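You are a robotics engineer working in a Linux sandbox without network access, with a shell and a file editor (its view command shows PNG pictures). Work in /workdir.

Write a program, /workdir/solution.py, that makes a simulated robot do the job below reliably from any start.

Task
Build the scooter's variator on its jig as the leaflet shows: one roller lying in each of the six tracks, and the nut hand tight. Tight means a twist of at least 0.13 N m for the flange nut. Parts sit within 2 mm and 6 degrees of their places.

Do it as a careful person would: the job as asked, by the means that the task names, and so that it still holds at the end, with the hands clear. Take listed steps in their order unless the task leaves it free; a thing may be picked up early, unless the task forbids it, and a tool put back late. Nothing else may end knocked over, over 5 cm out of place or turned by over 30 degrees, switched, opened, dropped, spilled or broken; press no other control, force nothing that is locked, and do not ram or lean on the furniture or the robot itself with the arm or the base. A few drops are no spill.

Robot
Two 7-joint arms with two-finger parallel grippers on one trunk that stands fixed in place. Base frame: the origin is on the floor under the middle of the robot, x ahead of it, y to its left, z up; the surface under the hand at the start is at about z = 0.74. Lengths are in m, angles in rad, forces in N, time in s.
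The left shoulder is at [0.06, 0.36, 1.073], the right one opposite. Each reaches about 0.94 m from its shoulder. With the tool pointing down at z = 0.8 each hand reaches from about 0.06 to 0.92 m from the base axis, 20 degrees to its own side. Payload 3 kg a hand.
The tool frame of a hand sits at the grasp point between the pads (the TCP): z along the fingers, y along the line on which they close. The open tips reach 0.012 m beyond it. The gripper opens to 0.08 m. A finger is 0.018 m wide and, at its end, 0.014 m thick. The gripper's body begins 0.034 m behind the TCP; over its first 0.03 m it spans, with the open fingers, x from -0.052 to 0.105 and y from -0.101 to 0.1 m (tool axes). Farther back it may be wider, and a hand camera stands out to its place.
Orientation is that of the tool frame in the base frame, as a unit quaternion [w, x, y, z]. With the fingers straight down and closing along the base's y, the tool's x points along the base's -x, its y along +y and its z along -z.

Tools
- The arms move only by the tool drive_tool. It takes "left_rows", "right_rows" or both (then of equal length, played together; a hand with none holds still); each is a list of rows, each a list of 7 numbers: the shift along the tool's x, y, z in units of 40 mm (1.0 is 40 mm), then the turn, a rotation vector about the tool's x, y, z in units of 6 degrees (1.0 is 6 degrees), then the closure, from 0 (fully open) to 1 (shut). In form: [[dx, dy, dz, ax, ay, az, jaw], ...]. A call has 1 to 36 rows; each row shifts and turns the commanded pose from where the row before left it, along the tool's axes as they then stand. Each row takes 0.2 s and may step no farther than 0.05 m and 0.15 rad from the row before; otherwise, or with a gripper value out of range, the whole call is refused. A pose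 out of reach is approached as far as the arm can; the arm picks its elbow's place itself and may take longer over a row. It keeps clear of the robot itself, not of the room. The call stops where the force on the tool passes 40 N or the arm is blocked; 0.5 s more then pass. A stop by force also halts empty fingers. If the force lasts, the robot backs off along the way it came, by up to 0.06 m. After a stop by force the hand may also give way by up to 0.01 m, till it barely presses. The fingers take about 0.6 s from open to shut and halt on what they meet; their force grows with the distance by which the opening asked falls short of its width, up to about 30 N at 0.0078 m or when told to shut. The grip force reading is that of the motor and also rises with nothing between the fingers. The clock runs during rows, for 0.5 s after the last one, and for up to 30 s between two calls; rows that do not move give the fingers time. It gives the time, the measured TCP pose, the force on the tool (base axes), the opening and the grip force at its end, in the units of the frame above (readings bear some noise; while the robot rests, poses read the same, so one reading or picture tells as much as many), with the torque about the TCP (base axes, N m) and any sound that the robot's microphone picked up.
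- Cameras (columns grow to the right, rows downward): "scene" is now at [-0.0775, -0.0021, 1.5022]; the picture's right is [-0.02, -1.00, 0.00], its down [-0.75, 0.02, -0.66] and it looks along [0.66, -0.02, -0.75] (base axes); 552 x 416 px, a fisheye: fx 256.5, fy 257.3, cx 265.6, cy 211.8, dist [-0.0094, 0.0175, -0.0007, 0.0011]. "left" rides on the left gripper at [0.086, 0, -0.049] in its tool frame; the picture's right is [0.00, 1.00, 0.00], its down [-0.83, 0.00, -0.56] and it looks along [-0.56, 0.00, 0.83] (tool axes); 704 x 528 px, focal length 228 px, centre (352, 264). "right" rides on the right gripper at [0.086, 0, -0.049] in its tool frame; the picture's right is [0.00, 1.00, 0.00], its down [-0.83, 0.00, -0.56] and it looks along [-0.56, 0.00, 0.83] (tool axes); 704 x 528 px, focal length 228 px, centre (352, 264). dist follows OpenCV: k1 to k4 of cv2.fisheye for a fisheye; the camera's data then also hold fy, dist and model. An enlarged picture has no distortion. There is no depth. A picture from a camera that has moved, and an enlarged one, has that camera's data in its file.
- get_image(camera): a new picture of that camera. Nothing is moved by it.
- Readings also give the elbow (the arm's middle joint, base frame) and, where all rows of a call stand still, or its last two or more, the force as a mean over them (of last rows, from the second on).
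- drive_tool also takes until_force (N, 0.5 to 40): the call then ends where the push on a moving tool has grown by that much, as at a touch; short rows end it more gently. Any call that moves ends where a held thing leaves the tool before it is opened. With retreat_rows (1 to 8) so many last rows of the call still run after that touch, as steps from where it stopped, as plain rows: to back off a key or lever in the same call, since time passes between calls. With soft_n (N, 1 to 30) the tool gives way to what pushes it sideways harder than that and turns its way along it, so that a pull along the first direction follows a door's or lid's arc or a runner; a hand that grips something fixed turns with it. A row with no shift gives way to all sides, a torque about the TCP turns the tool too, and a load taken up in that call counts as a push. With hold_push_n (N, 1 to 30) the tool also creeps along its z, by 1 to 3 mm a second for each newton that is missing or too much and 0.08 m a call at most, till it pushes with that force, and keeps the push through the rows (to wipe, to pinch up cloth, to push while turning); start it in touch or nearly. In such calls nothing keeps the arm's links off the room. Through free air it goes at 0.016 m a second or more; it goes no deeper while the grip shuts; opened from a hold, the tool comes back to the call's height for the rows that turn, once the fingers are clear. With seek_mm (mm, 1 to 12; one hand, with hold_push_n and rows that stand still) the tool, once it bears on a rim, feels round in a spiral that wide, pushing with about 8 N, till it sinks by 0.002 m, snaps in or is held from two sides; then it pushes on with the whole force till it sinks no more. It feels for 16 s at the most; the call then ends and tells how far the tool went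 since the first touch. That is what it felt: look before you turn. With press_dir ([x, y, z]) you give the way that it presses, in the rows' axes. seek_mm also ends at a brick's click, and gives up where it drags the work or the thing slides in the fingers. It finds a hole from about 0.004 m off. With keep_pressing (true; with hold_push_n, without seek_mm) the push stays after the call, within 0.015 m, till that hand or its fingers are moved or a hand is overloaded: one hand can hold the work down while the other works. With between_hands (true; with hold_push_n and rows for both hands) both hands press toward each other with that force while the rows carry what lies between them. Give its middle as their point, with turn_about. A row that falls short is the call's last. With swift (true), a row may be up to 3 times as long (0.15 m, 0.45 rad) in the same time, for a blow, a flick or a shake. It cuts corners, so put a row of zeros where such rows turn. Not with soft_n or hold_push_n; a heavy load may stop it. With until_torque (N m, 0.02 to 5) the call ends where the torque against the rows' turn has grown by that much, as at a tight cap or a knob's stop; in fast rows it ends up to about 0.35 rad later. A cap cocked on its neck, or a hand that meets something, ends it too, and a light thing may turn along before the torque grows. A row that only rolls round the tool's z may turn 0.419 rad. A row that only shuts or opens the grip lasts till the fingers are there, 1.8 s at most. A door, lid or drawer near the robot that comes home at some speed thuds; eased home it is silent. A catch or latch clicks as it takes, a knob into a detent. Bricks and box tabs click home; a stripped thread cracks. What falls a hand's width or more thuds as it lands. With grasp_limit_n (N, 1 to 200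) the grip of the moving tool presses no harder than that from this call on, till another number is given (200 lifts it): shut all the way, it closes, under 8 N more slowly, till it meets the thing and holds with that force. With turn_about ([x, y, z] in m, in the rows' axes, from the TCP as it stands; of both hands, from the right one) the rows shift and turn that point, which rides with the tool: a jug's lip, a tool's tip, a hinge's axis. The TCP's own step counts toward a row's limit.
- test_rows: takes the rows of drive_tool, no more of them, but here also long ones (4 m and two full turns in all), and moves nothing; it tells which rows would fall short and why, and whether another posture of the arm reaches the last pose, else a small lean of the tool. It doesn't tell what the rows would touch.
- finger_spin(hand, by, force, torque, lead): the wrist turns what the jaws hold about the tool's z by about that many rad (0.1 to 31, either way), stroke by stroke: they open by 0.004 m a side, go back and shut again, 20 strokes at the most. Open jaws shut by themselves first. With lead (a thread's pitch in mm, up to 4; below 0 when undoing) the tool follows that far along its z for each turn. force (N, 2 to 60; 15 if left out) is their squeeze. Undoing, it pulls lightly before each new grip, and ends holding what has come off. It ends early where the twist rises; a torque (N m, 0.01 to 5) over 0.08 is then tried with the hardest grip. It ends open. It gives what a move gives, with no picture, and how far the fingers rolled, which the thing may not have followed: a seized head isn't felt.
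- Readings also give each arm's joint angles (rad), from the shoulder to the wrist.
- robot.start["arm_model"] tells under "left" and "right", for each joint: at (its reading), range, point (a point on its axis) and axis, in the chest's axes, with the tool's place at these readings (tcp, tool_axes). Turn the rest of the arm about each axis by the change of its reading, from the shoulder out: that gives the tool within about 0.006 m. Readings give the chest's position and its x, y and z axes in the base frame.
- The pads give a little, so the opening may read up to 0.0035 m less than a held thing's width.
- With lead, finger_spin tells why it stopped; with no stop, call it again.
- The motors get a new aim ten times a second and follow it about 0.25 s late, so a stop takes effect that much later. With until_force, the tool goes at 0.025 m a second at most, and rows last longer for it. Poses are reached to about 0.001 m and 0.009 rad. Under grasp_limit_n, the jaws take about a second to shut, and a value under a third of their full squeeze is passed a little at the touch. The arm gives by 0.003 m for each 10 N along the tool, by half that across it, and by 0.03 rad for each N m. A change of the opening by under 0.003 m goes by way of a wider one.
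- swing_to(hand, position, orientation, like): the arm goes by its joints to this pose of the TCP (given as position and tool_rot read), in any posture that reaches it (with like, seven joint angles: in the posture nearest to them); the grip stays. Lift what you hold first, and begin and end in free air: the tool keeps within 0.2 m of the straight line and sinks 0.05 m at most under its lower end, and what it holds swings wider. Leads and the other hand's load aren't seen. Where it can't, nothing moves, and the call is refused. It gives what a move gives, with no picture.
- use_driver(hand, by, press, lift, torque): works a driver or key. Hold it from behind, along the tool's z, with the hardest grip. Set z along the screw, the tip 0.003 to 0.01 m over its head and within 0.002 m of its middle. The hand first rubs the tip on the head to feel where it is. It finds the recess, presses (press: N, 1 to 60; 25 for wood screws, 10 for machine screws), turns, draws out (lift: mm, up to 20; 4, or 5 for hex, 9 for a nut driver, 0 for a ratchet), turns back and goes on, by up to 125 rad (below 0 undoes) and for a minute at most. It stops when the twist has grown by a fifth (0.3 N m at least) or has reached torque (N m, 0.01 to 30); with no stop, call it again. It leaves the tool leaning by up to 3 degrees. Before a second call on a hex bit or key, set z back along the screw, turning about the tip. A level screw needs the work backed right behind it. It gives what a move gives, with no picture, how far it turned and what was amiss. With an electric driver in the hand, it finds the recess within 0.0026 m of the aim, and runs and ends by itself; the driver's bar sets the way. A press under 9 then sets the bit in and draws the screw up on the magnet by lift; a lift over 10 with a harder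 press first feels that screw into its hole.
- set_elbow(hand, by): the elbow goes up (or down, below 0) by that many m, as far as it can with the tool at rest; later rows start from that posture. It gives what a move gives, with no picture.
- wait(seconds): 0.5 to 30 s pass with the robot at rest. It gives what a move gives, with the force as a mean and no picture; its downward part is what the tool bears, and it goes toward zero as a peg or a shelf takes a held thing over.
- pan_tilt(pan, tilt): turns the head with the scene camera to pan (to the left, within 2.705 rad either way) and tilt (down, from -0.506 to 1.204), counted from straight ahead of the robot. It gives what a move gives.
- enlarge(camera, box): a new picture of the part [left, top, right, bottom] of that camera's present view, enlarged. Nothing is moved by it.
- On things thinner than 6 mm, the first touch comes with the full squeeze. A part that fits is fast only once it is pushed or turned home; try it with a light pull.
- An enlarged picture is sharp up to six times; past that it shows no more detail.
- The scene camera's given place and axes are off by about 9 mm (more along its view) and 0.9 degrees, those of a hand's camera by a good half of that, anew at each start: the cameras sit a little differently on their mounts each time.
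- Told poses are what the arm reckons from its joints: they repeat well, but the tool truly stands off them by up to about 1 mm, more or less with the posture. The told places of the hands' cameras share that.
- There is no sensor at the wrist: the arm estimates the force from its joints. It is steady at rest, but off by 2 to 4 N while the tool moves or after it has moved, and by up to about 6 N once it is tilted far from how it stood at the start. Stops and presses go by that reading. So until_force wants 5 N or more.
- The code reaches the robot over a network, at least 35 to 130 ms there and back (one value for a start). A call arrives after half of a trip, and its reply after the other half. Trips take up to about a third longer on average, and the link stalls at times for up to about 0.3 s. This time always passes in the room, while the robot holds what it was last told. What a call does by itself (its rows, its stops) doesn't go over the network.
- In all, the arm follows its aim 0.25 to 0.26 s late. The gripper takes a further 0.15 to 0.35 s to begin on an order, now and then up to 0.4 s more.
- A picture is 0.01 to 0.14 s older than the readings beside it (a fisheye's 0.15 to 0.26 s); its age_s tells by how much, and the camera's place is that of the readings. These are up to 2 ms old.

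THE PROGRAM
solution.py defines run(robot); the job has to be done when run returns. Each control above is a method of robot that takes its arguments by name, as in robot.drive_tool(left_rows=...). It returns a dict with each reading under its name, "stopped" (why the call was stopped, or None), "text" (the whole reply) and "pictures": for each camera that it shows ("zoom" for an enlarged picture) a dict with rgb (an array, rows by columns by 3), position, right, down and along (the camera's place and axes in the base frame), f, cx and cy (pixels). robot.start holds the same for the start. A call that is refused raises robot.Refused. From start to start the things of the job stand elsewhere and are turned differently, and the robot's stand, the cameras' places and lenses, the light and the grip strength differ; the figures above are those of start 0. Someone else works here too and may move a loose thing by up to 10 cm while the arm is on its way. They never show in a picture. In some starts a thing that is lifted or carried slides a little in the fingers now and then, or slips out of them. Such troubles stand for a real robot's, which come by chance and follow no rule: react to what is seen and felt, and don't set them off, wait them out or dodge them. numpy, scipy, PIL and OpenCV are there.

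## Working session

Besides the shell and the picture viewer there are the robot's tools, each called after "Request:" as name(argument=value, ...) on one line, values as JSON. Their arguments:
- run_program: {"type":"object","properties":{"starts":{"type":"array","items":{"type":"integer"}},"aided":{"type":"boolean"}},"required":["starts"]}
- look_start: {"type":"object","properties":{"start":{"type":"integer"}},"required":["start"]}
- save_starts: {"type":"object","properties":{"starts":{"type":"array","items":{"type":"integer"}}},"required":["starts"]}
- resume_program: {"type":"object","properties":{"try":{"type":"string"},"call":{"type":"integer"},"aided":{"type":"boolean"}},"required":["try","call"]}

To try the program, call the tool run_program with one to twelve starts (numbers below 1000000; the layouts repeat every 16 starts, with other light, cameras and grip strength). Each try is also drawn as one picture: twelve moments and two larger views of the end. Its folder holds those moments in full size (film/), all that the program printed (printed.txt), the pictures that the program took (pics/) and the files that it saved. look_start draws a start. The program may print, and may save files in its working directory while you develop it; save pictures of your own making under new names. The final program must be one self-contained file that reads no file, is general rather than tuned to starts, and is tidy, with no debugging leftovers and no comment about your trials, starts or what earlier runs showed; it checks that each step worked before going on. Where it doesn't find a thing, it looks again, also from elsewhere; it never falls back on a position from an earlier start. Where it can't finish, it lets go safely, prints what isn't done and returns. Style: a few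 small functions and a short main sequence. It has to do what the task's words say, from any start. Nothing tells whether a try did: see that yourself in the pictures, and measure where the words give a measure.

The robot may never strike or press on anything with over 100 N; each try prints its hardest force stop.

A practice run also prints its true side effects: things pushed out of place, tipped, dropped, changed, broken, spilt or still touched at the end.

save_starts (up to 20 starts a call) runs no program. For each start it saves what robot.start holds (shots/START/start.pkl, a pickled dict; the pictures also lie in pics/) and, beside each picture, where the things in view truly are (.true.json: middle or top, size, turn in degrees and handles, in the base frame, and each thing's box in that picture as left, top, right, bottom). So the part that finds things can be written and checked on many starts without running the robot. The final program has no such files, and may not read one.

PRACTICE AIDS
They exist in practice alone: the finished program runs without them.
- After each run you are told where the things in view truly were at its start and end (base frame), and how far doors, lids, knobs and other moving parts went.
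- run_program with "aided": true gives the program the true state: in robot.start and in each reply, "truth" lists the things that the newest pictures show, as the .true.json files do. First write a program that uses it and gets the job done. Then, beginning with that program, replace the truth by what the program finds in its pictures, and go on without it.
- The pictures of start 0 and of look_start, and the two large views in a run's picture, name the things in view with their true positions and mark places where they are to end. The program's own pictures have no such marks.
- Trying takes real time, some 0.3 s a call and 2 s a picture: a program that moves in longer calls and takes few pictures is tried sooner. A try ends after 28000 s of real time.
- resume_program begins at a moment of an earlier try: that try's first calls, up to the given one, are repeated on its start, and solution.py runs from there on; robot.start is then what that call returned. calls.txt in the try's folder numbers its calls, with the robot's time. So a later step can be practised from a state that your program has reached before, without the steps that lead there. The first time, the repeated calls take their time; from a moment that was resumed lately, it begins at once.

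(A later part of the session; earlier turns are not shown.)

```bash
cd /workdir; cat src/3_vision.py src/4_hand.py
```

```text
# -------------------------------------------------------------------- vision

class View:
    """A picture of a hand camera, with the poses of the camera and the tool."""

    def __init__(self, picture, tool, mount, gap, white):
        self.rgb, self.focal, self.white = picture["rgb"], picture["f"], white
        self.centre = np.array([picture["cx"], picture["cy"]]) - 0.5
        self.tool, self.camera, self.gap = tool, tool @ mount, gap
        self.eye = self.camera[:3, 3]
        self.levels, self.screens = {}, []  # screens: blocks that may hide what is looked for

    def pixels(self, points):
        q = (points - self.eye) @ self.camera[:3, :3]
        return q[..., :2] / np.maximum(q[..., 2:], 1) * self.focal + self.centre

    def on_level(self, pixels, z):
        """The points at height z that show at some pixels."""
        rays = (pixels - self.centre) / self.focal @ self.camera[:3, :2].T + self.camera[:3, 2]
        return self.eye + rays * (z - self.eye[2]) / np.minimum(rays[..., 2:], -1e-3)

    def scale(self, point):
        """Pixels to the mm at a point."""
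        return self.focal / ((point - self.eye) @ self.camera[:3, 2])

    def shows(self, points):
        """Which points are in the picture and not behind the hand."""
        uv = self.pixels(points)
        shown = ((uv > 2) & (uv < np.array(self.rgb.shape[1::-1]) - 3)).all(axis=-1)
        here, eye = apply(inv(self.tool), points), apply(inv(self.tool), self.eye)
        for x in (-9.5, 0, 9.5):
            part = (x - here[..., 0]) / (eye[0] - here[..., 0])
            y, z = np.moveaxis(here + (eye - here) * part[..., None], -1, 0)[1:]
            y = np.abs(y) - self.gap / 2 - np.clip(-7 - z, 0, 17) * 0.6
            shown &= ~((part > 0) & (part < 1) & ((z < -32) | ((z < 12.5) & (y > -0.3) & (y < 15.5))))
        return shown

    def sees(self, points):
        """Which points are shown, and not behind a screen either."""
        sight = points[:, None] + unit(self.eye - points)[:, None] * np.arange(1.5, 60, 2)[:, None]
        return np.all([self.shows(points)] + [block.distance(sight).min(axis=1) > 0 for block in self.screens], axis=0)

    def colours(self, points):
        uv = self.pixels(points).astype(np.float32)[None]
        return cv2.remap(self.rgb, uv, None, cv2.INTER_LINEAR, borderMode=cv2.BORDER_REPLICATE)[0]

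    def tinted(self, colours, tint):
        """Which colours have a tint, by the light that makes the label white."""
        red, green, blue = np.moveaxis(np.log((colours + 1.0) / self.white), -1, 0)
        return np.hypot((red - blue - tint[0]) / tint[2], (green - (red + blue) / 2 - tint[1]) / tint[3]) < 1

    def patches(self, tint, size, least, region, known=(), level=TABLE + 12):
        """Yields the pixels, fullest first, where a tint fills a least share of a square this many mm wide.

        known: bodies (sets of points) to leave out; the caller may add to them on the way."""
        colours = cv2.resize(self.rgb, None, fx=0.25, fy=0.25, interpolation=cv2.INTER_AREA)
        pixels = np.moveaxis(np.indices(colours.shape[:2])[::-1], 0, -1) * 4 + 1.5
        inside = region(self.on_level(pixels, level)) & region(self.on_level(pixels, level - 10))
        mask = np.float32(self.tinted(colours, tint) & inside)
        width = int(size * self.scale(self.on_level(pixels.mean(axis=(0, 1)), level - 12)) / 8) * 2 + 1
        for _ in range(12):
            for points in known:
                if self.shows(points).any():
                    cv2.fillConvexPoly(mask, cv2.convexHull(np.int32(self.pixels(points) / 4)), 0)
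            fill = cv2.blur(mask, (width, width), borderType=cv2.BORDER_CONSTANT)
            _, most, _, (u, v) = cv2.minMaxLoc(cv2.GaussianBlur(fill, (0, 0), width / 6))
            if most < least:
                return
            yield pixels[v, u]
            cv2.circle(mask, (u, v), width * 3 // 4, 0, -1)

    def level(self, shrink):
        """The picture's slopes at 1 / shrink of its size, their noise, and a map of its
        edges as complex numbers: strength up to 1, and twice the normal's angle."""
        if shrink not in self.levels:
            image = cv2.GaussianBlur(np.sqrt(self.rgb.astype(np.float32) + 4), (0, 0), 0.45 * shrink + 0.5)
            image = cv2.warpAffine(image, np.eye(2, 3) / shrink, (round(image.shape[1] / shrink),
                                                                 round(image.shape[0] / shrink)),
                                   borderMode=cv2.BORDER_REPLICATE)
            gx, gy = (cv2.Scharr(image, -1, *order) / 32 for order in ((1, 0), (0, 1)))
            double = ((gx + 1j * gy) ** 2).sum(axis=2)
            size = np.sqrt(np.abs(double)).astype(np.float32) + 1e-6
            noise = 2.5 * np.median(size) + 0.02
            crest = (size / cv2.dilate(size, np.ones((3, 3)))) ** 2
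            edges = double / (size ** 2 + (1.5 * noise) ** 2) * crest
            self.levels[shrink] = gx, gy, noise, edges.astype(np.complex64)
        return self.levels[shrink]

    def outline(self, shape, T):
        """The visible edge points of a posed shape, their pixels and their normals there."""
        points, directions = shape.edges(apply(inv(T), self.eye))
        world = apply(T, points)
        shown = self.sees(world) if self.screens else self.shows(world)
        uv = self.pixels(world[shown])
        along = unit(self.pixels(apply(T, points[shown] + 0.1 * directions[shown])) - uv)
        return points[shown], uv, along[:, ::-1] * (1, -1)

    def crossings(self, uv, normals, shrink, span):
        """Offsets and strengths of the edges that cross the normals near the pixels."""
        gx, gy, noise, _ = self.level(shrink)
        steps = np.arange(-span - 1, span + 2)
        at = (uv[:, None] / shrink + normals[:, None] * steps[:, None]).astype(np.float32)
        gx, gy = (cv2.remap(g, at, None, cv2.INTER_LINEAR) for g in (gx, gy))
        nx, ny = normals.T[:, :, None, None]
        across, aside = norm(gx * nx + gy * ny, axis=2), norm(gx * ny - gy * nx, axis=2)[:, 1:-1]
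        before, here, after = across[:, :-2], across[:, 1:-1], across[:, 2:]
        peak = (here > before) & (here >= after)
        offsets = steps[1:-1] + peak * (after - before) / (4 * here - 2 * before - 2 * after + 1e-9 + ~peak)
        size = np.maximum(here - 1.5 * aside, 0) ** 2
        return offsets * shrink, peak * size / (size + noise ** 2)


def grain_in(view, shape, T):
    """How far the picture may be shrunk for a search of this shape."""
    return max(1.0, round(2 * view.scale(T[:3, 3]) * shape.grain) / 2)


def search(view, shape, guesses, reach):
    """Slides each guessed pose over the picture by up to reach; gives (score, pose), best first."""
    shrink = grain_in(view, shape, guesses[0])
    span = int(reach * view.scale(guesses[0][:3, 3]) / shrink) + 1
    edges = np.pad(view.level(shrink)[3], span + 1)
    slides = np.mgrid[-span:span + 1, -span:span + 1].reshape(2, -1)
    found = []
    for T in guesses:
        _, uv, normals = view.outline(shape, T)
        if len(uv) < 12:
            continue
        u, v = np.round(uv / shrink).astype(int).T + span + 1
        met = edges.take((v * edges.shape[1] + u)[:, None] + slides[1] * edges.shape[1] + slides[0])
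        scores = ((normals @ (1, -1j)).astype(np.complex64) ** 2 @ met).real / len(uv)
        middle = apply(T, shape.middle)
        moved = view.on_level(view.pixels(middle) + slides[:, scores.argmax()] * shrink, middle[2])
        found.append((scores.max(), shift(moved - middle) @ T))
    return sorted(found, key=lambda item: -item[0])


def refine(view, shape, T, slack, axes=np.eye(4)):
    """Fits a shape's edges to the picture's; gives (share of edges met, pose).

    slack: how far it is likely to shift along and turn about the given axes."""
    middle = placed(axes, apply(T, shape.middle))
    start = inv(middle) @ T
    slack = np.maximum(np.array(slack, float), 1e-4)
    x, coarse = np.zeros(6), grain_in(view, shape, T)

    def posed(change):
        return middle @ shift(change[:3]) @ turn(change[3:]) @ start

    for shrink in (coarse, max(1.0, round(coarse) / 2), max(1.0, round(coarse / 2) / 2)):
        points, uv, normals = view.outline(shape, posed(x))
        if len(uv) < 12:
            return 0.0, T
        slopes = np.stack([((view.pixels(apply(posed(x + 0.01 * e), points)) - uv) * normals).sum(1) * 100
                           for e in np.eye(6)], axis=1)
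        offsets, strengths = view.crossings(uv, normals, shrink, 6)
        step = np.zeros(6)
        for width in np.geomspace(2.2, 0.7, 8) * shrink:
            votes = strengths * np.exp(-0.5 * ((offsets - (slopes @ step)[:, None]) / width) ** 2)
            total = votes.sum(axis=1) + 1e-9
            weighted = slopes.T * total / (total + 0.3) / (3 * width) ** 2
            step = np.linalg.solve(weighted @ slopes + np.diag(slack ** -2),
                                   weighted @ ((votes * offsets).sum(axis=1) / total) - x / slack ** 2)
        x = x + step
    misses = (offsets - (slopes @ step)[:, None]) / shrink
    return (strengths * np.exp(-0.5 * misses ** 2)).max(axis=1).mean(), posed(x)


def locate(view, shape, guesses, reach, slack, keep=3):
    """The best fit (score, pose) of a shape near some guessed poses."""
    fits = [refine(view, shape, T, slack) for _, T in search(view, shape, guesses, reach)[:keep]]
    return max(fits, key=lambda fit: fit[0], default=(0.0, guesses[0]))


LENS = np.array([[0, -0.8271, -0.5621, 86], [1, 0, 0, 0], [0, -0.5621, 0.8271, -49], [0, 0, 0, 1]])


def fit_mount(views, seen, jig):
    """The camera's pose on the hand, and the jig's, under which all views of the jig agree.

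    seen: the jig's pose as fitted in each view. Also gives each view's error."""
    marks = np.vstack([rectangle(-63, 63, 78, 16)[:4], circle(45, 38.7, corners=4)[:4], [Z * 105] * 2])
    local = [apply(inv(view.camera) @ T, marks) for view, T in zip(views, seen)]

    def unpack(x):
        return LENS @ shift(x[:3]) @ turn(x[3:6]), jig @ shift(x[6:9]) @ turn(Z * x[9])

    def errors(x):
        mount, T = unpack(x)
        misses = []
        for view, true in zip(views, local):
            q = apply(inv(view.tool @ mount) @ T, marks)
            misses.append((q[:, :2] / q[:, 2:] - true[:, :2] / true[:, 2:]) * true[:, 2:])
        return np.ravel(misses)

    x = least_squares(errors, np.zeros(10), loss="soft_l1", f_scale=0.3).x
    return *unpack(x), np.sqrt((errors(x).reshape(len(views), -1) ** 2).mean(axis=1))


# --------------------------------------------------------------------- hands

OPENING = 7.0  # how much wider than a part the jaws stand around it

# Points on a finger, from its shut to its open place, and on the rest of the hand.
ACROSS = np.linspace(0, 14 + OPENING / 2, 6)
FINGER = np.vstack([lattice((-9, 9), ACROSS, (-7, -2, 3, 7.5)), lattice((-9, -4.5, 0, 4.5, 9), ACROSS, [12]),
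                    lattice((-10, 0, 10), (0, 8, 16, 23), [-15]), lattice((-10, 0, 10), (0, 10, 20, 29), [-24])])
BODY = np.vstack([lattice((-14, -5, 5, 14), range(-100, 101, 10), [-31]),
                  lattice((-24, 24), range(-102, 103, 17), [-43]), lattice((-33, 33), range(-102, 103, 34), (-65, -95)),
                  lattice((-54, -43, -32), (-21, -7, 7, 21), [-42]), lattice([-56], (-21, 0, 21), (-58, -75)),
                  lattice((45, 58), (-20, 0, 20), [-55]), lattice((70, 82), range(-26, 27, 13), [-41]),
                  lattice((95, 107), range(-26, 27, 13), [-47]), lattice([115], (-26, 0, 26), [-75])]
                 + [circle(68, z, corners=8)[:-1] for z in (-125, -190, -255)])


def hand_points(gap):
    finger = FINGER + Y * gap / 2
    return np.vstack([finger, finger * (1, -1, 1), BODY])


def attitude(yaw, tip=0.0):
    """The tool pointing down, turned by yaw and tipped about its closing line (camera up)."""
    return turn(Z * yaw) @ turn(Y * (180 + tip))


def taut(heights):
    """The heights of a string pulled tight over some heights."""
    string = heights.copy()
    for a, b in itertools.combinations(range(len(heights)), 2):
        string[a:b + 1] = np.maximum(string[a:b + 1], np.linspace(heights[a], heights[b], b - a + 1))
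    return string


class Hand:
    """One arm with its gripper and camera."""

    def __init__(self, robot, side):
        self.robot, self.side = robot, side
        self.sign = 1 if side == "left" else -1
        self.shoulder = np.array([60, 360 * self.sign, 1073])
        self.home = shift((400, 480 * self.sign, 1000)) @ attitude(0)
        self.reading, self.jaw, self.tangled = robot.start, 0.0, False
        self.mount, self.offset, self.white = LENS, np.zeros(3), np.ones(3)
        self.aim, self.load = self.pose, None  # load: the part that it holds, in the tool's frame

    def call(self, control, **arguments):
        try:
            return control(**arguments)
        except self.robot.Refused as refusal:
            raise Mishap(f"the robot refused a call: {refusal}") from refusal

    def read(self, name):
        return self.reading[f"{self.side}_{name}"]

    @property
    def pose(self):
        T = shift(np.array(self.read("position")) * 1000 + self.offset)
        T[:3, :3] = Rotation.from_quat(np.roll(self.read("tool_rot"), -1)).as_matrix()
        return T

    @property
    def gap(self):
        return self.read("width") * 1000

    def posture(self, T):
        """Shoulder to wrist distance, and the three wrist angles, with the elbow up."""
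        z = T[..., :3, 2]
        forearm = flange = T[..., :3, 3] - 207 * z - self.shoulder
        for _ in range(4):
            out = unit(forearm - z * dot(forearm, z)[..., None])
            wrist = flange - 88 * out
            length = norm(wrist, axis=-1)
            bend = 0.21 + np.arccos(np.minimum((length ** 2 + 392.8 ** 2 - 326.6 ** 2) / (785.6 * length), 1))
            hinge = unit(np.cross(Z, wrist))
            forearm = unit(wrist * np.cos(bend)[..., None] + np.cross(hinge, wrist) * np.sin(bend)[..., None])
        roll = -self.sign * np.degrees(np.arctan2(dot(T[..., :3, 1], out), -dot(T[..., :3, 0], out)))
        return length, angle_between(hinge, np.cross(out, z)), angle_between(forearm, z), wrap(roll + 45) - 45

    def strain(self, T):
        """How awkward poses are: 0 is easy, and 1 is the limit of the arm."""
        length, twist, bend, roll = self.posture(T)
        parts = [(length - 660) / 54, (360 - length) / 80, (twist - 25) / 95, (30 - bend) / 25,
                 (np.abs(roll + 45) - 110) / 40]
        return norm(np.maximum(parts, 0), 4, axis=0)

    def split(self, T):
        """An orientation as a lean from straight down and a yaw within the wrist's range."""
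        lean = swing(-Z, T[:3, 2])
        yaw = bearing(-(inv(lean) @ T)[:3, 0])
        nominal = bearing(T[:3, 3] - self.shoulder) + self.sign * self.posture(T)[3]
        return turn_vector(lean), nominal + wrap(yaw - nominal)

    def path(self, start, end, step):
        """Poses from start to end, eased at both ends, that keep the wrist in its range."""
        (lean, yaw), (lean_end, yaw_end) = self.split(start), self.split(end)
        way = end[:3, 3] - start[:3, 3]
        ease = 0.7 if step > 10 else 0.0
        rows = max(norm(way) / step, np.hypot(norm(lean_end - lean), yaw_end - yaw) / 8)
        parts = np.linspace(0, 1, int(rows * (1 + 0.57 * ease)) + 2)[1:]
        return [shift(start[:3, 3] + way * s) @ turn(lean + (lean_end - lean) * s)
                @ attitude(yaw + (yaw_end - yaw) * s)
                for s in (1 - ease) * parts + ease * parts ** 2 * (3 - 2 * parts)]

    def rows(self, poses, stride):
        """The robot's rows for some poses, cut up where they would be too long."""
        rows = []
        for a, b in zip([self.aim] + poses, poses):
            way, rotation = (inv(a) @ b)[:3, 3], turn_vector(inv(a) @ b)
            count = int(max(norm(way) / 49, norm(rotation) / 8.5) / stride) + 1
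            rows += [[*(apply(turn(-rotation * k / count), way) / count / 40).tolist(),
                      *(rotation / count / 6).tolist(), self.jaw] for k in range(count)]
        return rows

    def play(self, poses, trust=0.0, **options):
        """Drives through the poses; gives the reason for a stop, if any.

        trust: the share by which the robot takes its next start from where the tool came to rest."""
        rows = self.rows(poses, 3 if options.get("swift") else 1)
        for k in range(0, len(rows), 36):
            self.reading = self.call(self.robot.drive_tool, **{f"{self.side}_rows": rows[k:k + 36]}, **options)
            if self.load and self.gap < 5:
                name, self.load = self.load.shape.name, None
                raise Mishap(f"the {name} has slipped out of the fingers")
            if self.reading["stopped"]:
                self.aim = self.pose
                return self.reading["stopped"]
        miss = inv(poses[-1]) @ self.pose
        self.aim = poses[-1] @ shift(trust * miss[:3, 3]) @ turn(trust * turn_vector(miss))
        return None

    def misses(self, goal):
        return norm((self.pose - goal)[:3, 3]) > 4 or norm(turn_vector(inv(goal) @ self.pose)) > 4

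    def follow(self, poses):
        """Drives through free air."""
        goal = poses[-1]
        stop = self.play(poses + [goal], 0.3)
        if not stop and self.misses(goal):
            self.aim = self.pose
            stop = self.play(self.path(self.aim, goal, 25) + [goal], 0.3)
        self.tangled = self.misses(goal)
        if stop or self.tangled:
            self.aim = self.pose
            raise Mishap(f"the {self.side} hand was stopped: {stop or 'out of reach'}")

    def move(self, goal, step=45.0):
        self.follow(self.path(self.aim, goal, step))

    def feel(self, goal, step=4.0, force=8.0):
        """Goes down slowly till it touches something; gives the height that is left."""
        start, way = self.aim, unit((goal - self.aim)[:3, 3])
        if self.play(self.path(start, goal, step), until_force=force):
            self.aim = placed(goal, start[:3, 3] + way * (way @ (self.pose - start)[:3, 3]))
        return self.pose[2, 3] - goal[2, 3]

    def press(self, poses, force, **options):
        """Drives through some poses while it presses down."""
        self.play(poses, hold_push_n=force, press_dir=(-self.aim[2, :3]).tolist(), **options)
        self.aim = self.pose

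    def settle(self, goal, way):
        """Takes out the arm's small miss of a pose in one direction."""
        for _ in range(5):
            miss = way @ (self.pose - goal)[:3, 3]
            if abs(miss) < 0.3:
                return
            self.play([shift(-0.8 * miss * way) @ self.aim])

    def untangle(self):
        """Lifts the hand, and swings the arm by its joints into the posture that it had at the start."""
        self.play(self.path(self.aim, raised(self.aim, 150), 45))
        position, orientation, like = (list(self.robot.start[f"{self.side}_{name}"])
                                       for name in ("position", "tool_rot", "joint angles"))
        self.reading = self.call(self.robot.swing_to, hand=self.side, position=position, orientation=orientation,
                                 like=like)
        self.aim, self.tangled = self.pose, False

    def travel(self, goal, blocks, land=True):
        """Goes to a pose, or else to just over it, as low as the blocks on the way allow."""
        poses = np.array([self.aim] + self.path(self.aim, goal, 45))
        points = hand_points(max(self.gap, 80 * (1 - self.jaw)))
        points = apply(poses, np.vstack([points, self.load.corners]) if self.load else points)
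        floor = np.full(points.shape[:2], TABLE + 58)
        for block in blocks:
            if block.summit > TABLE + 45:
                near = block.distance(points * (1, 1, 0) + Z * block.frame[2, 3]) < 28
                floor[near] = np.maximum(floor[near], block.summit + 15)
        lifts = taut(np.maximum(floor - points[..., 2], 0).max(axis=1))
        route = [raised(T, lift) for T, lift in zip(poses, lifts)]
        self.follow(self.path(self.aim, route[0], 25) + route[1:] + (self.path(route[-1], goal, 25) if land else []))

    def set_gap(self, gap, move=True):
        self.jaw = float(np.clip(1 - gap / 80, 0, 1))
        if move:
            self.play([self.aim])

    def viewing(self, eye, attitudes):
        """An easy pose, in one of some attitudes, that brings the camera as near to a point as may be."""
        back = unit((self.shoulder - eye) * (1, 1, 0))
        poses = np.array([placed(T, eye + back * pull - (T @ self.mount)[:3, 3])
                          for pull in range(0, 300, 10) for T in attitudes])
        return poses[np.maximum(self.strain(poses), 0.8).argmin()]

    def facing(self, point, distance, yaw, tip=0.0):
        """The same for a camera that faces a point from a distance."""
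        return self.viewing(point - distance * (attitude(yaw, tip) @ self.mount)[:3, 2], [attitude(yaw, tip)])

    def look(self, point, radius):
        """An enlarged view of what lies within a radius of a point."""
        q = apply(inv(self.pose @ self.mount), np.vstack([circle(radius, 0), circle(0, radius / 2)]) + point)
        uv = np.clip(q[:, :2] / np.maximum(q[:, 2:], 1) * 228 + (352, 264), 0, (704, 528))
        half = np.array([352, 264]) * max(1 / 6, *np.ptp(uv, axis=0) / (704, 528))
        middle = np.clip((uv.min(axis=0) + uv.max(axis=0)) / 2, half, (704, 528) - half)
        frame = [*(middle - half).tolist(), *(middle + half).tolist()]
        picture = self.call(self.robot.enlarge, camera=self.side, box=frame)["pictures"]["zoom"]
        lens = np.eye(4)
        lens[:3, :3] = Rotation.from_matrix(np.stack([picture[k] for k in ("right", "down", "along")], 1)).as_matrix()
        return View(picture, placed(lens @ inv(LENS), self.pose[:3, 3]), self.mount, self.gap, self.white)
```

```bash
cd /workdir; cat src/5_bench.py
```

```text
# ----------------------------------------------------------------- the bench

TABLE_TOP = box(0, 2000, -2000, 2000, TABLE)
# In the jig's frame: its white label, the room that the work takes, and what stands behind it.
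LABEL = strokes([rectangle(-68, -60, 47, 14.2)], 1)[0]
WORK = np.vstack([circle(47, 36), circle(47, 78), circle(8, 108)])
FURNITURE = [box(36, 450, -585, -214, 90), box(175, 450, -220, 240, 260), box(50, 450, 200, 390, 35),
             box(68, 450, 440, 700, 45)]
# The pegs and rails on the right and the left board, and how high parts lie on their pegs.
PEGS = {-1: [box(x - 5, x + 5, y - 9, y + 9, 17) for x in (0, 60) for y in (-80, 0, 80)]
        + [Block(19, 3, frame=shift((-60, y, 0))) for y in (-80, 0, 80)],
        1: [Block(26, 7, frame=shift((-60, y, 0))) for y in (-95, -30, 35, 100)]
        + [Block(26, 10, frame=shift((38, y, 0))) for y in (-65, 70)]}
STANDS = {SHIM: 10, WASHER: 10, PLATE: 11.5}

# The leaflet's steps, with the number of parts.
ORDER = {SHIM: 1, SLEEVE: 1, SHEAVE: 1, ROLLER: 6, PLATE: 1, BUSH: 3, WASHER: 1, NUT: 1}
# Heights over the table at which the parts on the shaft sit (the nut before it is turned), and are let go.
SEATS = {SHIM: 47, SLEEVE: 49, SHEAVE: 49.2, PLATE: 76.4, WASHER: 89.2, NUT: 99}
RELEASES = {SHIM: 72, SLEEVE: 56, SHEAVE: 52, PLATE: 78, WASHER: 95, NUT: 98}
SHAFT_TIP, NUT_SEAT = 104.5, 92
# The seats on the sheave. A roller's x points outward and its y up.
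ON_SHEAVE = {ROLLER: [turn(Z * a) @ shift((21.4, 0, 17.8)) @ turn(X * 90) @ shift(-ROLLER.middle) for a in TRACKS],
             BUSH: [shift(pin + Z * 24.8) for pin in PINS]}
ROTOR = (SHEAVE, ROLLER, PLATE, BUSH)  # what turns as one on the shaft
SHEAVE_YAW = 62  # a pin toward the label, once the nut has dragged it round a little


class Part:
    """A shape at a pose, and how well it fitted a picture there."""

    def __init__(self, shape, pose, score=1.0):
        self.shape, self.pose, self.score = shape, pose, score
        self.middle, self.corners = apply(pose, shape.middle), apply(pose, shape.corners)
        self.blocks = [block.moved(pose) for block in shape.blocks]
        self.hull = self.middle + 1.15 * (apply(pose, shape.points) - self.middle)

    def overlaps(self, other):
        return norm((self.middle - other.middle)[:2]) < max(self.shape.radius, other.shape.radius) + 3


def on_its_side(T):
    """A lying part's pose, rolled so that its y is level, as the jaws will roll it."""
    roll = -np.degrees(np.arctan2(T[2, 1], -T[2, 0]))
    return T @ turn(Z * roll) if abs(T[2, 2]) < 0.5 else T


class Bench:
    """What is known of the table: the jig and what is built on it, the boards and the loose parts."""

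    def __init__(self, hands):
        self.hands, self.jig, self.furniture = hands, None, []
        self.boards, self.sightings, self.built = {}, [], []
        self.last_place = np.zeros(3)
        self.setbacks, self.patience, self.chance = 0, 30, np.random.default_rng(0)

    def whim(self, count):
        """Random costs that grow with each setback, so that what failed isn't tried the same way again."""
        return self.chance.random(count) * min(self.setbacks, 4)

    def fitted(self, shape):
        return [part for part in self.built if part.shape is shape]

    def move_built(self, part, T, riders=()):
        """Corrects the pose of a built part, and moves the parts of some other shapes with it."""
        change = T @ inv(part.pose)
        self.built = [Part(other.shape, change @ other.pose) if other is part or other.shape in riders else other
                      for other in self.built]

    @staticmethod
    def settled(shape, T):
        """A part that was let go just over the table, as it will come to rest."""
        spot = apply(T, shape.middle) * (1, 1, 0) + Z * (TABLE - 0.5)
        upright = abs(T[2, 2]) > 0.5
        return Part(shape, shape.resting(spot, 0 if upright else 90, bearing(T[:3, 0 if upright else 2])), 0.99)

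    def missing(self, shape):
        """How many parts of a shape are still to be built in."""
        return ORDER[shape] - len(self.fitted(shape))

    def on_shaft(self, height, yaw):
        return shift(apply(self.jig, Z * height)) @ turn(Z * yaw)

    def on_work(self, points):
        return norm((points - self.jig[:3, 3])[..., :2], axis=-1) < 43

    def is_free(self, shape, seat):
        return not any(Part(shape, seat).overlaps(part) for part in self.fitted(shape))

    def seats(self, shape):
        """The poses in which the parts of a shape are to sit."""
        if shape in ON_SHEAVE:
            return [self.fitted(SHEAVE)[0].pose @ seat for seat in ON_SHEAVE[shape]]
        if shape is PLATE:
            return [self.on_shaft(SEATS[shape], bearing(self.fitted(SHEAVE)[0].pose[:3, 0]))]
        return [self.on_shaft(SEATS[shape], bearing(self.jig[:3, 0]) + SHEAVE_YAW)]

    def free_seats(self, shape):
        return [seat for seat in self.seats(shape) if self.is_free(shape, seat)]

    def screened(self, view, shape):
        """A view of the work, set up to leave out what its other parts hide of a shape."""
        view.screens = self.furniture[len(FURNITURE) + 1:] + [
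            block for part in self.built if part.shape is not shape for block in part.blocks]
        return view

    @property
    def loose(self):
        """The loose parts: the best sightings, one for each place and no more of a shape than there are."""
        parts = []
        for part in sorted(self.sightings, key=lambda part: -part.score):
            if (sum(other.shape is part.shape for other in parts) < self.missing(part.shape)
                    and not any(part.overlaps(other) for other in parts)):
                parts.append(part)
        return parts

    def set_jig(self, jig):
        self.jig = jig
        self.furniture = [block.moved(jig) for block in FURNITURE + JIG.blocks]

    def blocks(self, but=None):
        """All obstacles, but for one part."""
        parts = self.loose + self.built + list(self.boards.values())
        parts = [part for part in parts if part is not but]
        return ([TABLE_TOP] + self.furniture + [block for part in parts for block in part.blocks]
                + [peg.moved(board.pose) for side, board in self.boards.items() for peg in PEGS[side]])

    def open_ground(self, points):
        """Which points lie over the table's top, clear of the furniture and of the jig's bright spots."""
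        x, y, _ = np.moveaxis(apply(inv(self.jig), points), -1, 0)
        clear = [block.distance(points) > 0 for block in self.furniture[:len(FURNITURE)]]
        return np.all(clear + [np.abs(x + 22) < 208, np.abs(y) < 610,
                               np.hypot(np.abs(x) - 63, np.abs(y) - 78) > 9,
                               (np.abs(x + 63) > 9) | (np.abs(y) > 53)], axis=0)

    def supports(self, shape, view, pixel, height):
        """The points on which a part can rest if it shows at a pixel and its middle is so high."""
        slabs = [board.blocks[0] for board in self.boards.values()] + [JIG.blocks[0].moved(self.jig)]
        found = []
        for slab, lift in [(None, 0)] + [(slab, slab.top + stand) for slab in slabs
                                         for stand in {0, STANDS.get(shape, 0)}]:
            point = view.on_level(pixel, TABLE + lift + height) * (1, 1, 0) + Z * (TABLE + 6)
            if slab.distance(point) < 4 if slab else all(other.distance(point) > -2 for other in slabs):
                found.append(point + Z * (lift - 6))
        return found

    def recognise(self, view, pixel, shape, reach):
        """The part of a shape, at rest in any way, that best fits the picture near a pixel."""
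        sag = 6 if shape.period == 120 else 0.7
        fits = [(0.0, np.eye(4))]
        for rests in shape.rests:
            tilt = sag if abs(rests[0][2, 2]) > 0.5 else 5
            for point in self.supports(shape, view, pixel, apply(rests[0], shape.middle)[2]):
                fits.append(locate(view, shape, [shift(point) @ T for T in rests], reach, (5, 5, sag, tilt, tilt, 10)))
        score, T = max(fits, key=lambda fit: fit[0])
        return Part(shape, on_its_side(T), score)

    def find_board(self, view, side):
        for pixel in itertools.islice(view.patches(WOOD, 200, 0.5, self.open_ground), 1):
            point = view.on_level(pixel, TABLE + 12) - Z * 12
            guesses = [shift(point + X * x) @ T for T in BOARD.rests[0] for x in (-20, 20)]
            score, T = locate(view, BOARD, guesses, 45, (9, 9, 0.3, 0.1, 0.1, 3))
            if score > 0.5:
                self.boards[side] = Part(BOARD, T @ turn(Z * 180 * (T[0, 0] < 0)), score)

    def find_parts(self, view):
        """Takes note of the loose parts in a picture."""
        known = [apply(self.jig, WORK)] + [part.hull for part in self.loose if part.score > 0.7]
        for shapes in ([SHEAVE], [PLATE], [ROLLER], [BUSH, NUT, SLEEVE, SHIM, WASHER]):
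            size, least, reach = (70, 0.3, 22) if shapes[0].period == 120 else (15, 0.15, 9)
            shapes = [shape for shape in shapes if self.missing(shape)]
            for pixel in view.patches(shapes[0].tint, size, least, self.open_ground, known) if shapes else ():
                parts = [self.recognise(view, pixel, shape, reach) for shape in shapes]
                parts = [part for part in parts if part.score > (0.3 if part.shape is ROLLER else 0.42)]
                known += [part.hull for part in sorted(parts, key=lambda part: part.score)[-1:]]
                self.sightings += [part for part in parts if self.open_ground(part.middle * (1, 1, 0) + Z * 750)
                                   and view.shows(part.middle + circle(14, 0)).all()]

    def refit(self, view):
        """Corrects the poses of the plate and the sheave, which turn freely, by a picture of the work."""
        shapes = [shape for shape in (PLATE, SHEAVE) if self.fitted(shape)][:1 + bool(self.missing(BUSH))]
        for shape, play, riders in zip(shapes, (28, 4), (ROTOR, ON_SHEAVE)):
            part, lead = self.fitted(shape)[0], self.fitted(shapes[0])[0]
            yaw = wrap(bearing(lead.pose[:3, 0]) - bearing(part.pose[:3, 0]), 120)
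            guesses = [part.pose @ turn(Z * (yaw + a)) for a in range(-play, play + 1, 4)]
            score, T = locate(self.screened(view, shape), shape, guesses, 1, (0.5, 0.5, 0.3, 0.3, 0.3, 3))
            if score > 0.45:
                self.move_built(part, T, riders)

    def check_seat(self, view, shape, seat):
        """Takes note of the part that sits in a seat, or is caught above it."""
        lifts = np.arange(0, TABLE + SHAFT_TIP + 2 - seat[2, 3], 2.5)
        guesses = [raised(T, lift) for T in spun(seat, shape.period, 6) for lift in lifts]
        score, T = locate(self.screened(view, shape), shape, guesses, 1, (0.5, 0.5, 1.5, 2, 2, 5), keep=5)
        off = apply(T, shape.middle) - apply(seat, shape.middle)
        if score > 0.45 and norm(off[:2]) < 2.5:
            (self.built if off[2] < {BUSH: 3.7, NUT: 3}.get(shape, 2) else self.sightings).append(Part(shape, T))

    def check_track(self, view, seat):
        """Takes note of whether a roller lies in a track, if the track is in sight."""
        back = apply(seat, lattice((-3, 0, 3), [7.7], (3, 5, 8, 10)))
        seen = self.screened(view, ROLLER).sees(back)
        if seen.mean() < 0.5:
            return
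        self.built = [part for part in self.built if part.shape is not ROLLER or not part.overlaps(Part(ROLLER, seat))]
        if view.tinted(view.colours(back[seen]), BLUE).mean() > 0.4:
            middle = seat @ shift(ROLLER.middle)
            guesses = [raised(middle, lift) @ turn(way) @ shift(-ROLLER.middle)
                       for way, lift in ((Y * 0, 0), (Y * 90, 3.6), (Y * 45, 5), (Y * -45, 5), (X * 90, 6.5))]
            fits = [locate(view, ROLLER, [T], 2, (1, 1, 1, 4, 4, 4)) for T in guesses]
            if fits[0][0] > max(0.3, *(score for score, _ in fits[1:])):
                self.built.append(Part(ROLLER, fits[0][1]))

    def find_stray(self, view, shape):
        """Takes note of a small part that lies on the work, out of its place."""
        top = TABLE + (78.5 if self.fitted(PLATE) else 66)
        known, fits = [part.hull for part in self.fitted(shape)], []
        for pixel in view.patches(shape.tint, 15, 0.3, self.on_work, known, top + 7):
            spot = view.on_level(pixel, top + 7) - Z * 7
            guesses = [shape.resting(spot, tilt, yaw) for tilt in (0, 30, 60, 90, 180) for yaw in range(0, 360, 20)]
            fits.append(locate(self.screened(view, shape), shape, guesses, 8, (3, 3, 2, 15, 15, 15), keep=6))
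        if shape in ON_SHEAVE:
            fits = [fit for fit in fits if norm((apply(fit[1], shape.middle) - self.jig[:3, 3])[:2]) > 12]
        score, T = max(fits, key=lambda fit: fit[0], default=(0.0, None))
        if score > (0.3 if shape is ROLLER else 0.6):
            self.sightings.append(Part(shape, T))

    def forget(self, point, radius, axes=(1, 1, 0)):
        self.sightings = [part for part in self.sightings if norm((part.middle - point) * axes) > radius]
```

```bash
cd /workdir; cat src/6_plan.py
```

```text
# ------------------------------------------------------------------ planning

class Grip(NamedTuple):
    """A way to hold a part: the tool's pose in the part's frame."""
    tool: np.ndarray
    width: float
    cost: float


class Plan(NamedTuple):
    """A way to take a part from its pose (start) to another (goal), which may be a stop on the table."""
    cost: float
    hand: Hand
    part: Part
    grip: Grip
    start: np.ndarray
    goal: np.ndarray = None
    stopover: bool = False


def clearance(tools, width, blocks):
    """How close the hand comes to some blocks at each of some poses, up to 8."""
    body = hand_points(width)
    x, y, z = np.moveaxis(tools[:, :3, :3] @ body.T + tools[:, :3, 3:], 1, 0).reshape(3, -1).astype(np.float32)
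    owners, room = np.repeat(np.arange(len(tools)), len(body)), np.full(len(tools), 8.0)
    for block in sorted(blocks, key=lambda block: -block.summit):
        low = z < block.summit + 8
        if low.mean() < 0.7 if len(z) else False:
            x, y, z, owners, low = x[low], y[low], z[low], owners[low], low[low]
        reach = np.abs(block.frame[:2, :3]) @ (*np.add(block.half, block.radius), block.top) + 8
        near = low & (np.abs(x - float(block.frame[0, 3])) < reach[0]) & (np.abs(y - float(block.frame[1, 3])) < reach[1])
        np.minimum.at(room, owners[near], block.distance(np.stack([x[near], y[near], z[near]], axis=1)))
    return room


def tightness(room):
    return np.where(room > 0.05, 4 * np.exp(-np.abs(room) / 1.5), np.inf)


def side_grips(shape, width, span, heights, spins=(0,), most=180):
    """Grips across a part's axis, within a span of its height, with the tool tipped by up to most."""
    line = np.outer(np.linspace(*span, 12), Z)
    grips = []
    for tip, height, x in itertools.product(TIPS[np.abs(TIPS) <= most], heights, (-4.5, -2, 0, 2, 4.5)):
        corner = 4.5 * (np.abs(polar(1, tip)).sum() - 1) * (abs(tip) <= 60)  # how much lower it reaches when tipped
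        tool = shift(Z * (height + corner)) @ attitude(spins[0], tip) @ shift((-x, 0, -7.5))
        u, _, w = apply(inv(tool), line).T
        depths = np.min([9 - np.abs(u), 12 - w, w + 7], axis=0)
        hold = min(1, np.clip(depths / 2.5, 0, 1).mean() * max(1, (span[1] - span[0]) / 8))
        for T in [turn(Z * (spin - spins[0])) @ tool for spin in spins] if hold > 0.25 else ():
            own = tightness(clearance(T[None], width + 0.3, shape.blocks[1:]))[0]
            grips += [Grip(T, width, 1.5 / hold - 1.5 + own + abs(u.mean()) / 10)] * int(own < np.inf)
    return grips


TIPS = np.array([0, 180] + [sign * tip for sign in (1, -1)
                            for tip in (10, 20, 30, 38, 45, 60, 75, 90, 105, 120, 135, 150, 165)])
GRIPS = {
    SHIM: side_grips(SHIM, 27, (0.4, 1.6), (-0.5, 4.7), most=45),
    WASHER: side_grips(WASHER, 22, (0.4, 2.1), (1, 4.7), most=45),
    SLEEVE: side_grips(SLEEVE, 20, (0.5, 27.5), (19, 24), most=90),
    SHEAVE: side_grips(SHEAVE, 27, (17.8, 25.5), [23.7], (0, 60), 45),
    PLATE: side_grips(PLATE, 25.6, (2, 12.3), [9.5], range(0, 120, 15), 45),
    BUSH: side_grips(BUSH, 15.5, (5.5, 14.6), (7, 10, 12, 14, 16.5)),
    NUT: side_grips(NUT, 19, (1.6, 14), (9, 12, 15), most=90) + side_grips(NUT, 23, (0.3, 1.6), (1, 5)),
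    PIN: side_grips(PIN, 5.8, (29, 37.7), [34.5], most=45),
    ROLLER: side_grips(ROLLER, 16, (0.8, 12.2), (6.5, 9), most=90)
    + [Grip(shift(ROLLER.middle) @ turn(X * 90) @ shift((-side * x, 0, -z)), 13, cost) for side in (-1, 1)
       for x, z, cost in ((2, 12, 0), (4.5, 14.5, 0.3), (9, 12, 0.3), (12.2, 13.6, 0.5), (2, 16.5, 3))],
}
PINCHES = [Grip(attitude(yaw, tip) @ turn(X * roll) @ shift((-x, 0, -z)), 0, cost + abs(roll) / 10)
           for yaw in range(0, 360, 15) for tip in (0, 15, -15, 30, -30, 45) for roll in (0, 15, -15)
           for x, z, cost in ((0, 9, 6), (4.5, 9, 6.5), (-4.5, 9, 6.5), (0, 12, 7.5), (6.5, 11.5, 8), (-6.5, 11.5, 8),
                              (0, 14, 11), (7, 13.5, 12), (-7, 13.5, 12))]
TOUCHES = np.array([attitude(yaw, tip) @ shift((-x, y, -12)) for yaw in range(0, 360, 15)
                    for tip in (0, 15, -15, 30, -30, 45, 55) for x in (-1, 1) for y in (-7, 7) if x * tip >= 0
                    for x in [x * (8 if tip else 4.5)]])
# How a roller is held in its track: cost, how far out from and up over its seat, and the outward lean of the
# fingers, which have to pass between the shaft and a pin and end just over the sleeve.
LAYINGS = ((0, 2.0, 4.7, 15), (0.6, 1.4, 4.3, 18), (1.5, 1.0, 4.5, 20), (3, 0.9, 5.7, 22), (6, 0.8, 7.6, 25))


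def hold_costs(hand, tools, width, blocks):
    """How hard it is for a hand to stand at some poses; infinite where it can't."""
    lean = angle_between(tools[..., :3, 2], -Z)
    costs = np.where(lean < 62, (lean / 25) ** 2 + 6 * np.maximum(-tools[..., 2, 0], 0), np.inf)
    strain, roll = hand.strain(tools[costs < np.inf]), hand.posture(tools[costs < np.inf])[3]
    costs[costs < np.inf] += np.where(strain < 0.88, 4 * strain ** 2 + ((roll + 10) / 200) ** 2, np.inf)
    costs[costs < np.inf] += tightness(clearance(tools[costs < np.inf], width, blocks))
    return costs


def best_holds(hand, shape, grips, places, blocks):
    """For each grip (all of one width), the least cost of it at one of some places (cost, pose), and that pose."""
    poses = (np.array([pose for _, pose in places])[:, None] @ shape.likenesses).reshape(-1, 4, 4)
    costs = hold_costs(hand, poses[:, None] @ np.array([grip.tool for grip in grips]), grips[0].width, blocks)
    costs += np.repeat([cost for cost, _ in places], len(shape.likenesses))[:, None]
    return costs.min(axis=0), poses[costs.argmin(axis=0)]


def cheapest(plans):
    return min((plan for plan in plans if plan and plan.cost < np.inf), key=lambda plan: plan.cost, default=None)


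def pick_plans(bench, hands, part):
    """The ways to take hold of a part, grouped by hand and width; their goals are left open."""
    groups = []
    for hand in hands:
        for _, grips in itertools.groupby(GRIPS[part.shape], lambda grip: grip.width):
            grips = list(grips)
            costs, starts = best_holds(hand, part.shape, grips, [(0, part.pose)], bench.blocks(part))
            costs += bench.whim(len(costs)) + 20 * max(0.5 - part.score, 0)
            groups.append([Plan(cost + grip.cost, hand, part, grip, start)
                           for cost, grip, start in zip(costs, grips, starts) if cost < np.inf])
    return [group for group in groups if group]


def pinch_plans(bench, hands, part):
    """The same for a rough pinch, heedless of how it lies, that gets a small part out of a corner."""
    tools = shift(part.middle) @ np.array([pinch.tool for pinch in PINCHES])
    width, groups = 2 * part.shape.radius + 1, []
    for hand in hands if part.shape in (ROLLER, BUSH, NUT) else ():
        costs = hold_costs(hand, tools, width, bench.blocks(part))
        costs += [pinch.cost for pinch in PINCHES] + bench.whim(len(costs))
        groups.append([Plan(costs[k], hand, part, Grip(inv(part.pose) @ tools[k], width, 0), part.pose)
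                       for k in np.argsort(costs)[:8] if costs[k] < np.inf])
    return [group for group in groups if group]


def complete(bench, groups, goals):
    """The best of some ways to hold a part by which it can be brought to one of some goals."""
    plans = []
    for group in groups:
        hand, part = group[0].hand, group[0].part
        costs, ends = best_holds(hand, part.shape, [plan.grip for plan in group], goals, bench.blocks(part))
        plans += [plan._replace(cost=plan.cost + cost, goal=end) for plan, cost, end in zip(group, costs, ends)]
    return cheapest(plans)


def free_spot(bench, part):
    """A roomy place on the table that both hands reach well."""
    spots = apply(bench.jig, lattice(range(-200, 41, 15), range(-450, 451, 15), [5]))
    room = np.min([block.distance(spots) for block in bench.blocks(part) if block is not TABLE_TOP], axis=0)
    room = np.minimum(room, spots[:, 0] - bench.jig[0, 3] + 245) - part.shape.radius
    tools = np.array([shift(spot) @ attitude(0) for spot in spots])
    costs = sum(hand.strain(tools) for hand in bench.hands) + norm(spots - bench.jig[:3, 3], axis=1) / 300
    return spots[(costs - np.minimum(room, 45) / 10 + bench.whim(len(spots)) / 4).argmin()] * (1, 1, 0) + Z * TABLE


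def plan_stopover(bench, groups, goals):
    """A way to set a part down so that it can then be brought to a goal, or at least lies better."""
    part = groups[0][0].part
    shape, spot, plans = part.shape, free_spot(bench, part), []
    for tilt in [0] * (shape is not ROLLER) + [90] * (len(shape.rests) > 1):
        for yaw in range(0, 360, 30) if tilt else range(0, max(shape.period, 1), 15):
            rest = shape.resting(spot, tilt, yaw)
            askew = ([shape.resting(spot, tilt + more, yaw) for more in (-18, 18)] if tilt else
                     [shape.resting(spot, 15, a) for a in range(0, 360, 45)])
            plan = complete(bench, groups, [(3, rest)] + [(5, T) for T in askew if len(shape.rests) > 1])
            if plan and not any(other.cost < plan.cost + 2 for other in plans):
                onward = complete(bench, pick_plans(bench, bench.hands, Part(shape, rest)), goals)
                plans.append(plan._replace(cost=plan.cost + (onward.cost if onward else 25), stopover=True))
        if plans and cheapest(plans).cost < 18:
            break
    return cheapest(plans)


def plan_drag(bench, part, goals):
    """The cost, the hand, the tool's pose and the shift by which a part is best slid to more room."""
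    blocks, points = bench.blocks(part), apply(part.pose, part.shape.points)
    tools = shift(points[points[:, 2] > points[:, 2].max() - 0.5].mean(axis=0)) @ TOUCHES
    ways = polar(40, np.arange(0, 360, 15))
    track = part.middle + np.linspace(0, 1, 9)[:, None, None] * ways
    room = np.min([block.distance(track) for block in blocks if block.summit > part.middle[2] - 3], axis=0)
    options = [(np.inf, None, None, None)]
    for way in ways[(room.min(axis=0) > min(room[0, 0], 12) - 1) & ~bench.on_work(part.middle)]:
        onward = complete(bench, pick_plans(bench, bench.hands, Part(part.shape, shift(way) @ part.pose)), goals)
        for hand in bench.hands:
            costs = sum(hold_costs(hand, shift(s * way) @ tools, -OPENING / 2, blocks) for s in (0, 1))
            costs += (onward.cost if onward else 25) - abs(way @ part.pose[:3, 2]) / 4 + bench.whim(len(tools))
            options.append((costs.min(), hand, tools[costs.argmin()], way))
    return min(options, key=lambda option: option[0])


def releases(shape, seat):
    """The places (cost, pose) at which a part may be let go over its seat."""
    if shape is ROLLER:
        return [(cost, seat @ shift((out, up, 0)) @ turn(Z * -lean)) for cost, out, up, lean in LAYINGS]
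    if shape is BUSH:
        return [(0, seat)]
    goal = raised(seat, RELEASES[shape] - SEATS[shape])
    others = spun(goal, shape.period, 15) if shape is not PLATE else []
    return [(0, goal)] + [(1.5 * (shape is SHEAVE), T) for T in others[1:]]


def choose(bench, parts, goals):
    """The best way to bring one of some parts to one of some goals, or nearer to it."""
    holds = [pick_plans(bench, bench.hands, part) for part in parts]
    plans = [complete(bench, groups, goals) for groups in holds]
    for part, groups in zip(parts, holds):
        if not any(plan and plan.cost < 12 for plan in plans):
            groups = groups + pinch_plans(bench, bench.hands, part)
            plans += [plan_stopover(bench, groups, goals)] if groups else []
    return cheapest(plans)
```

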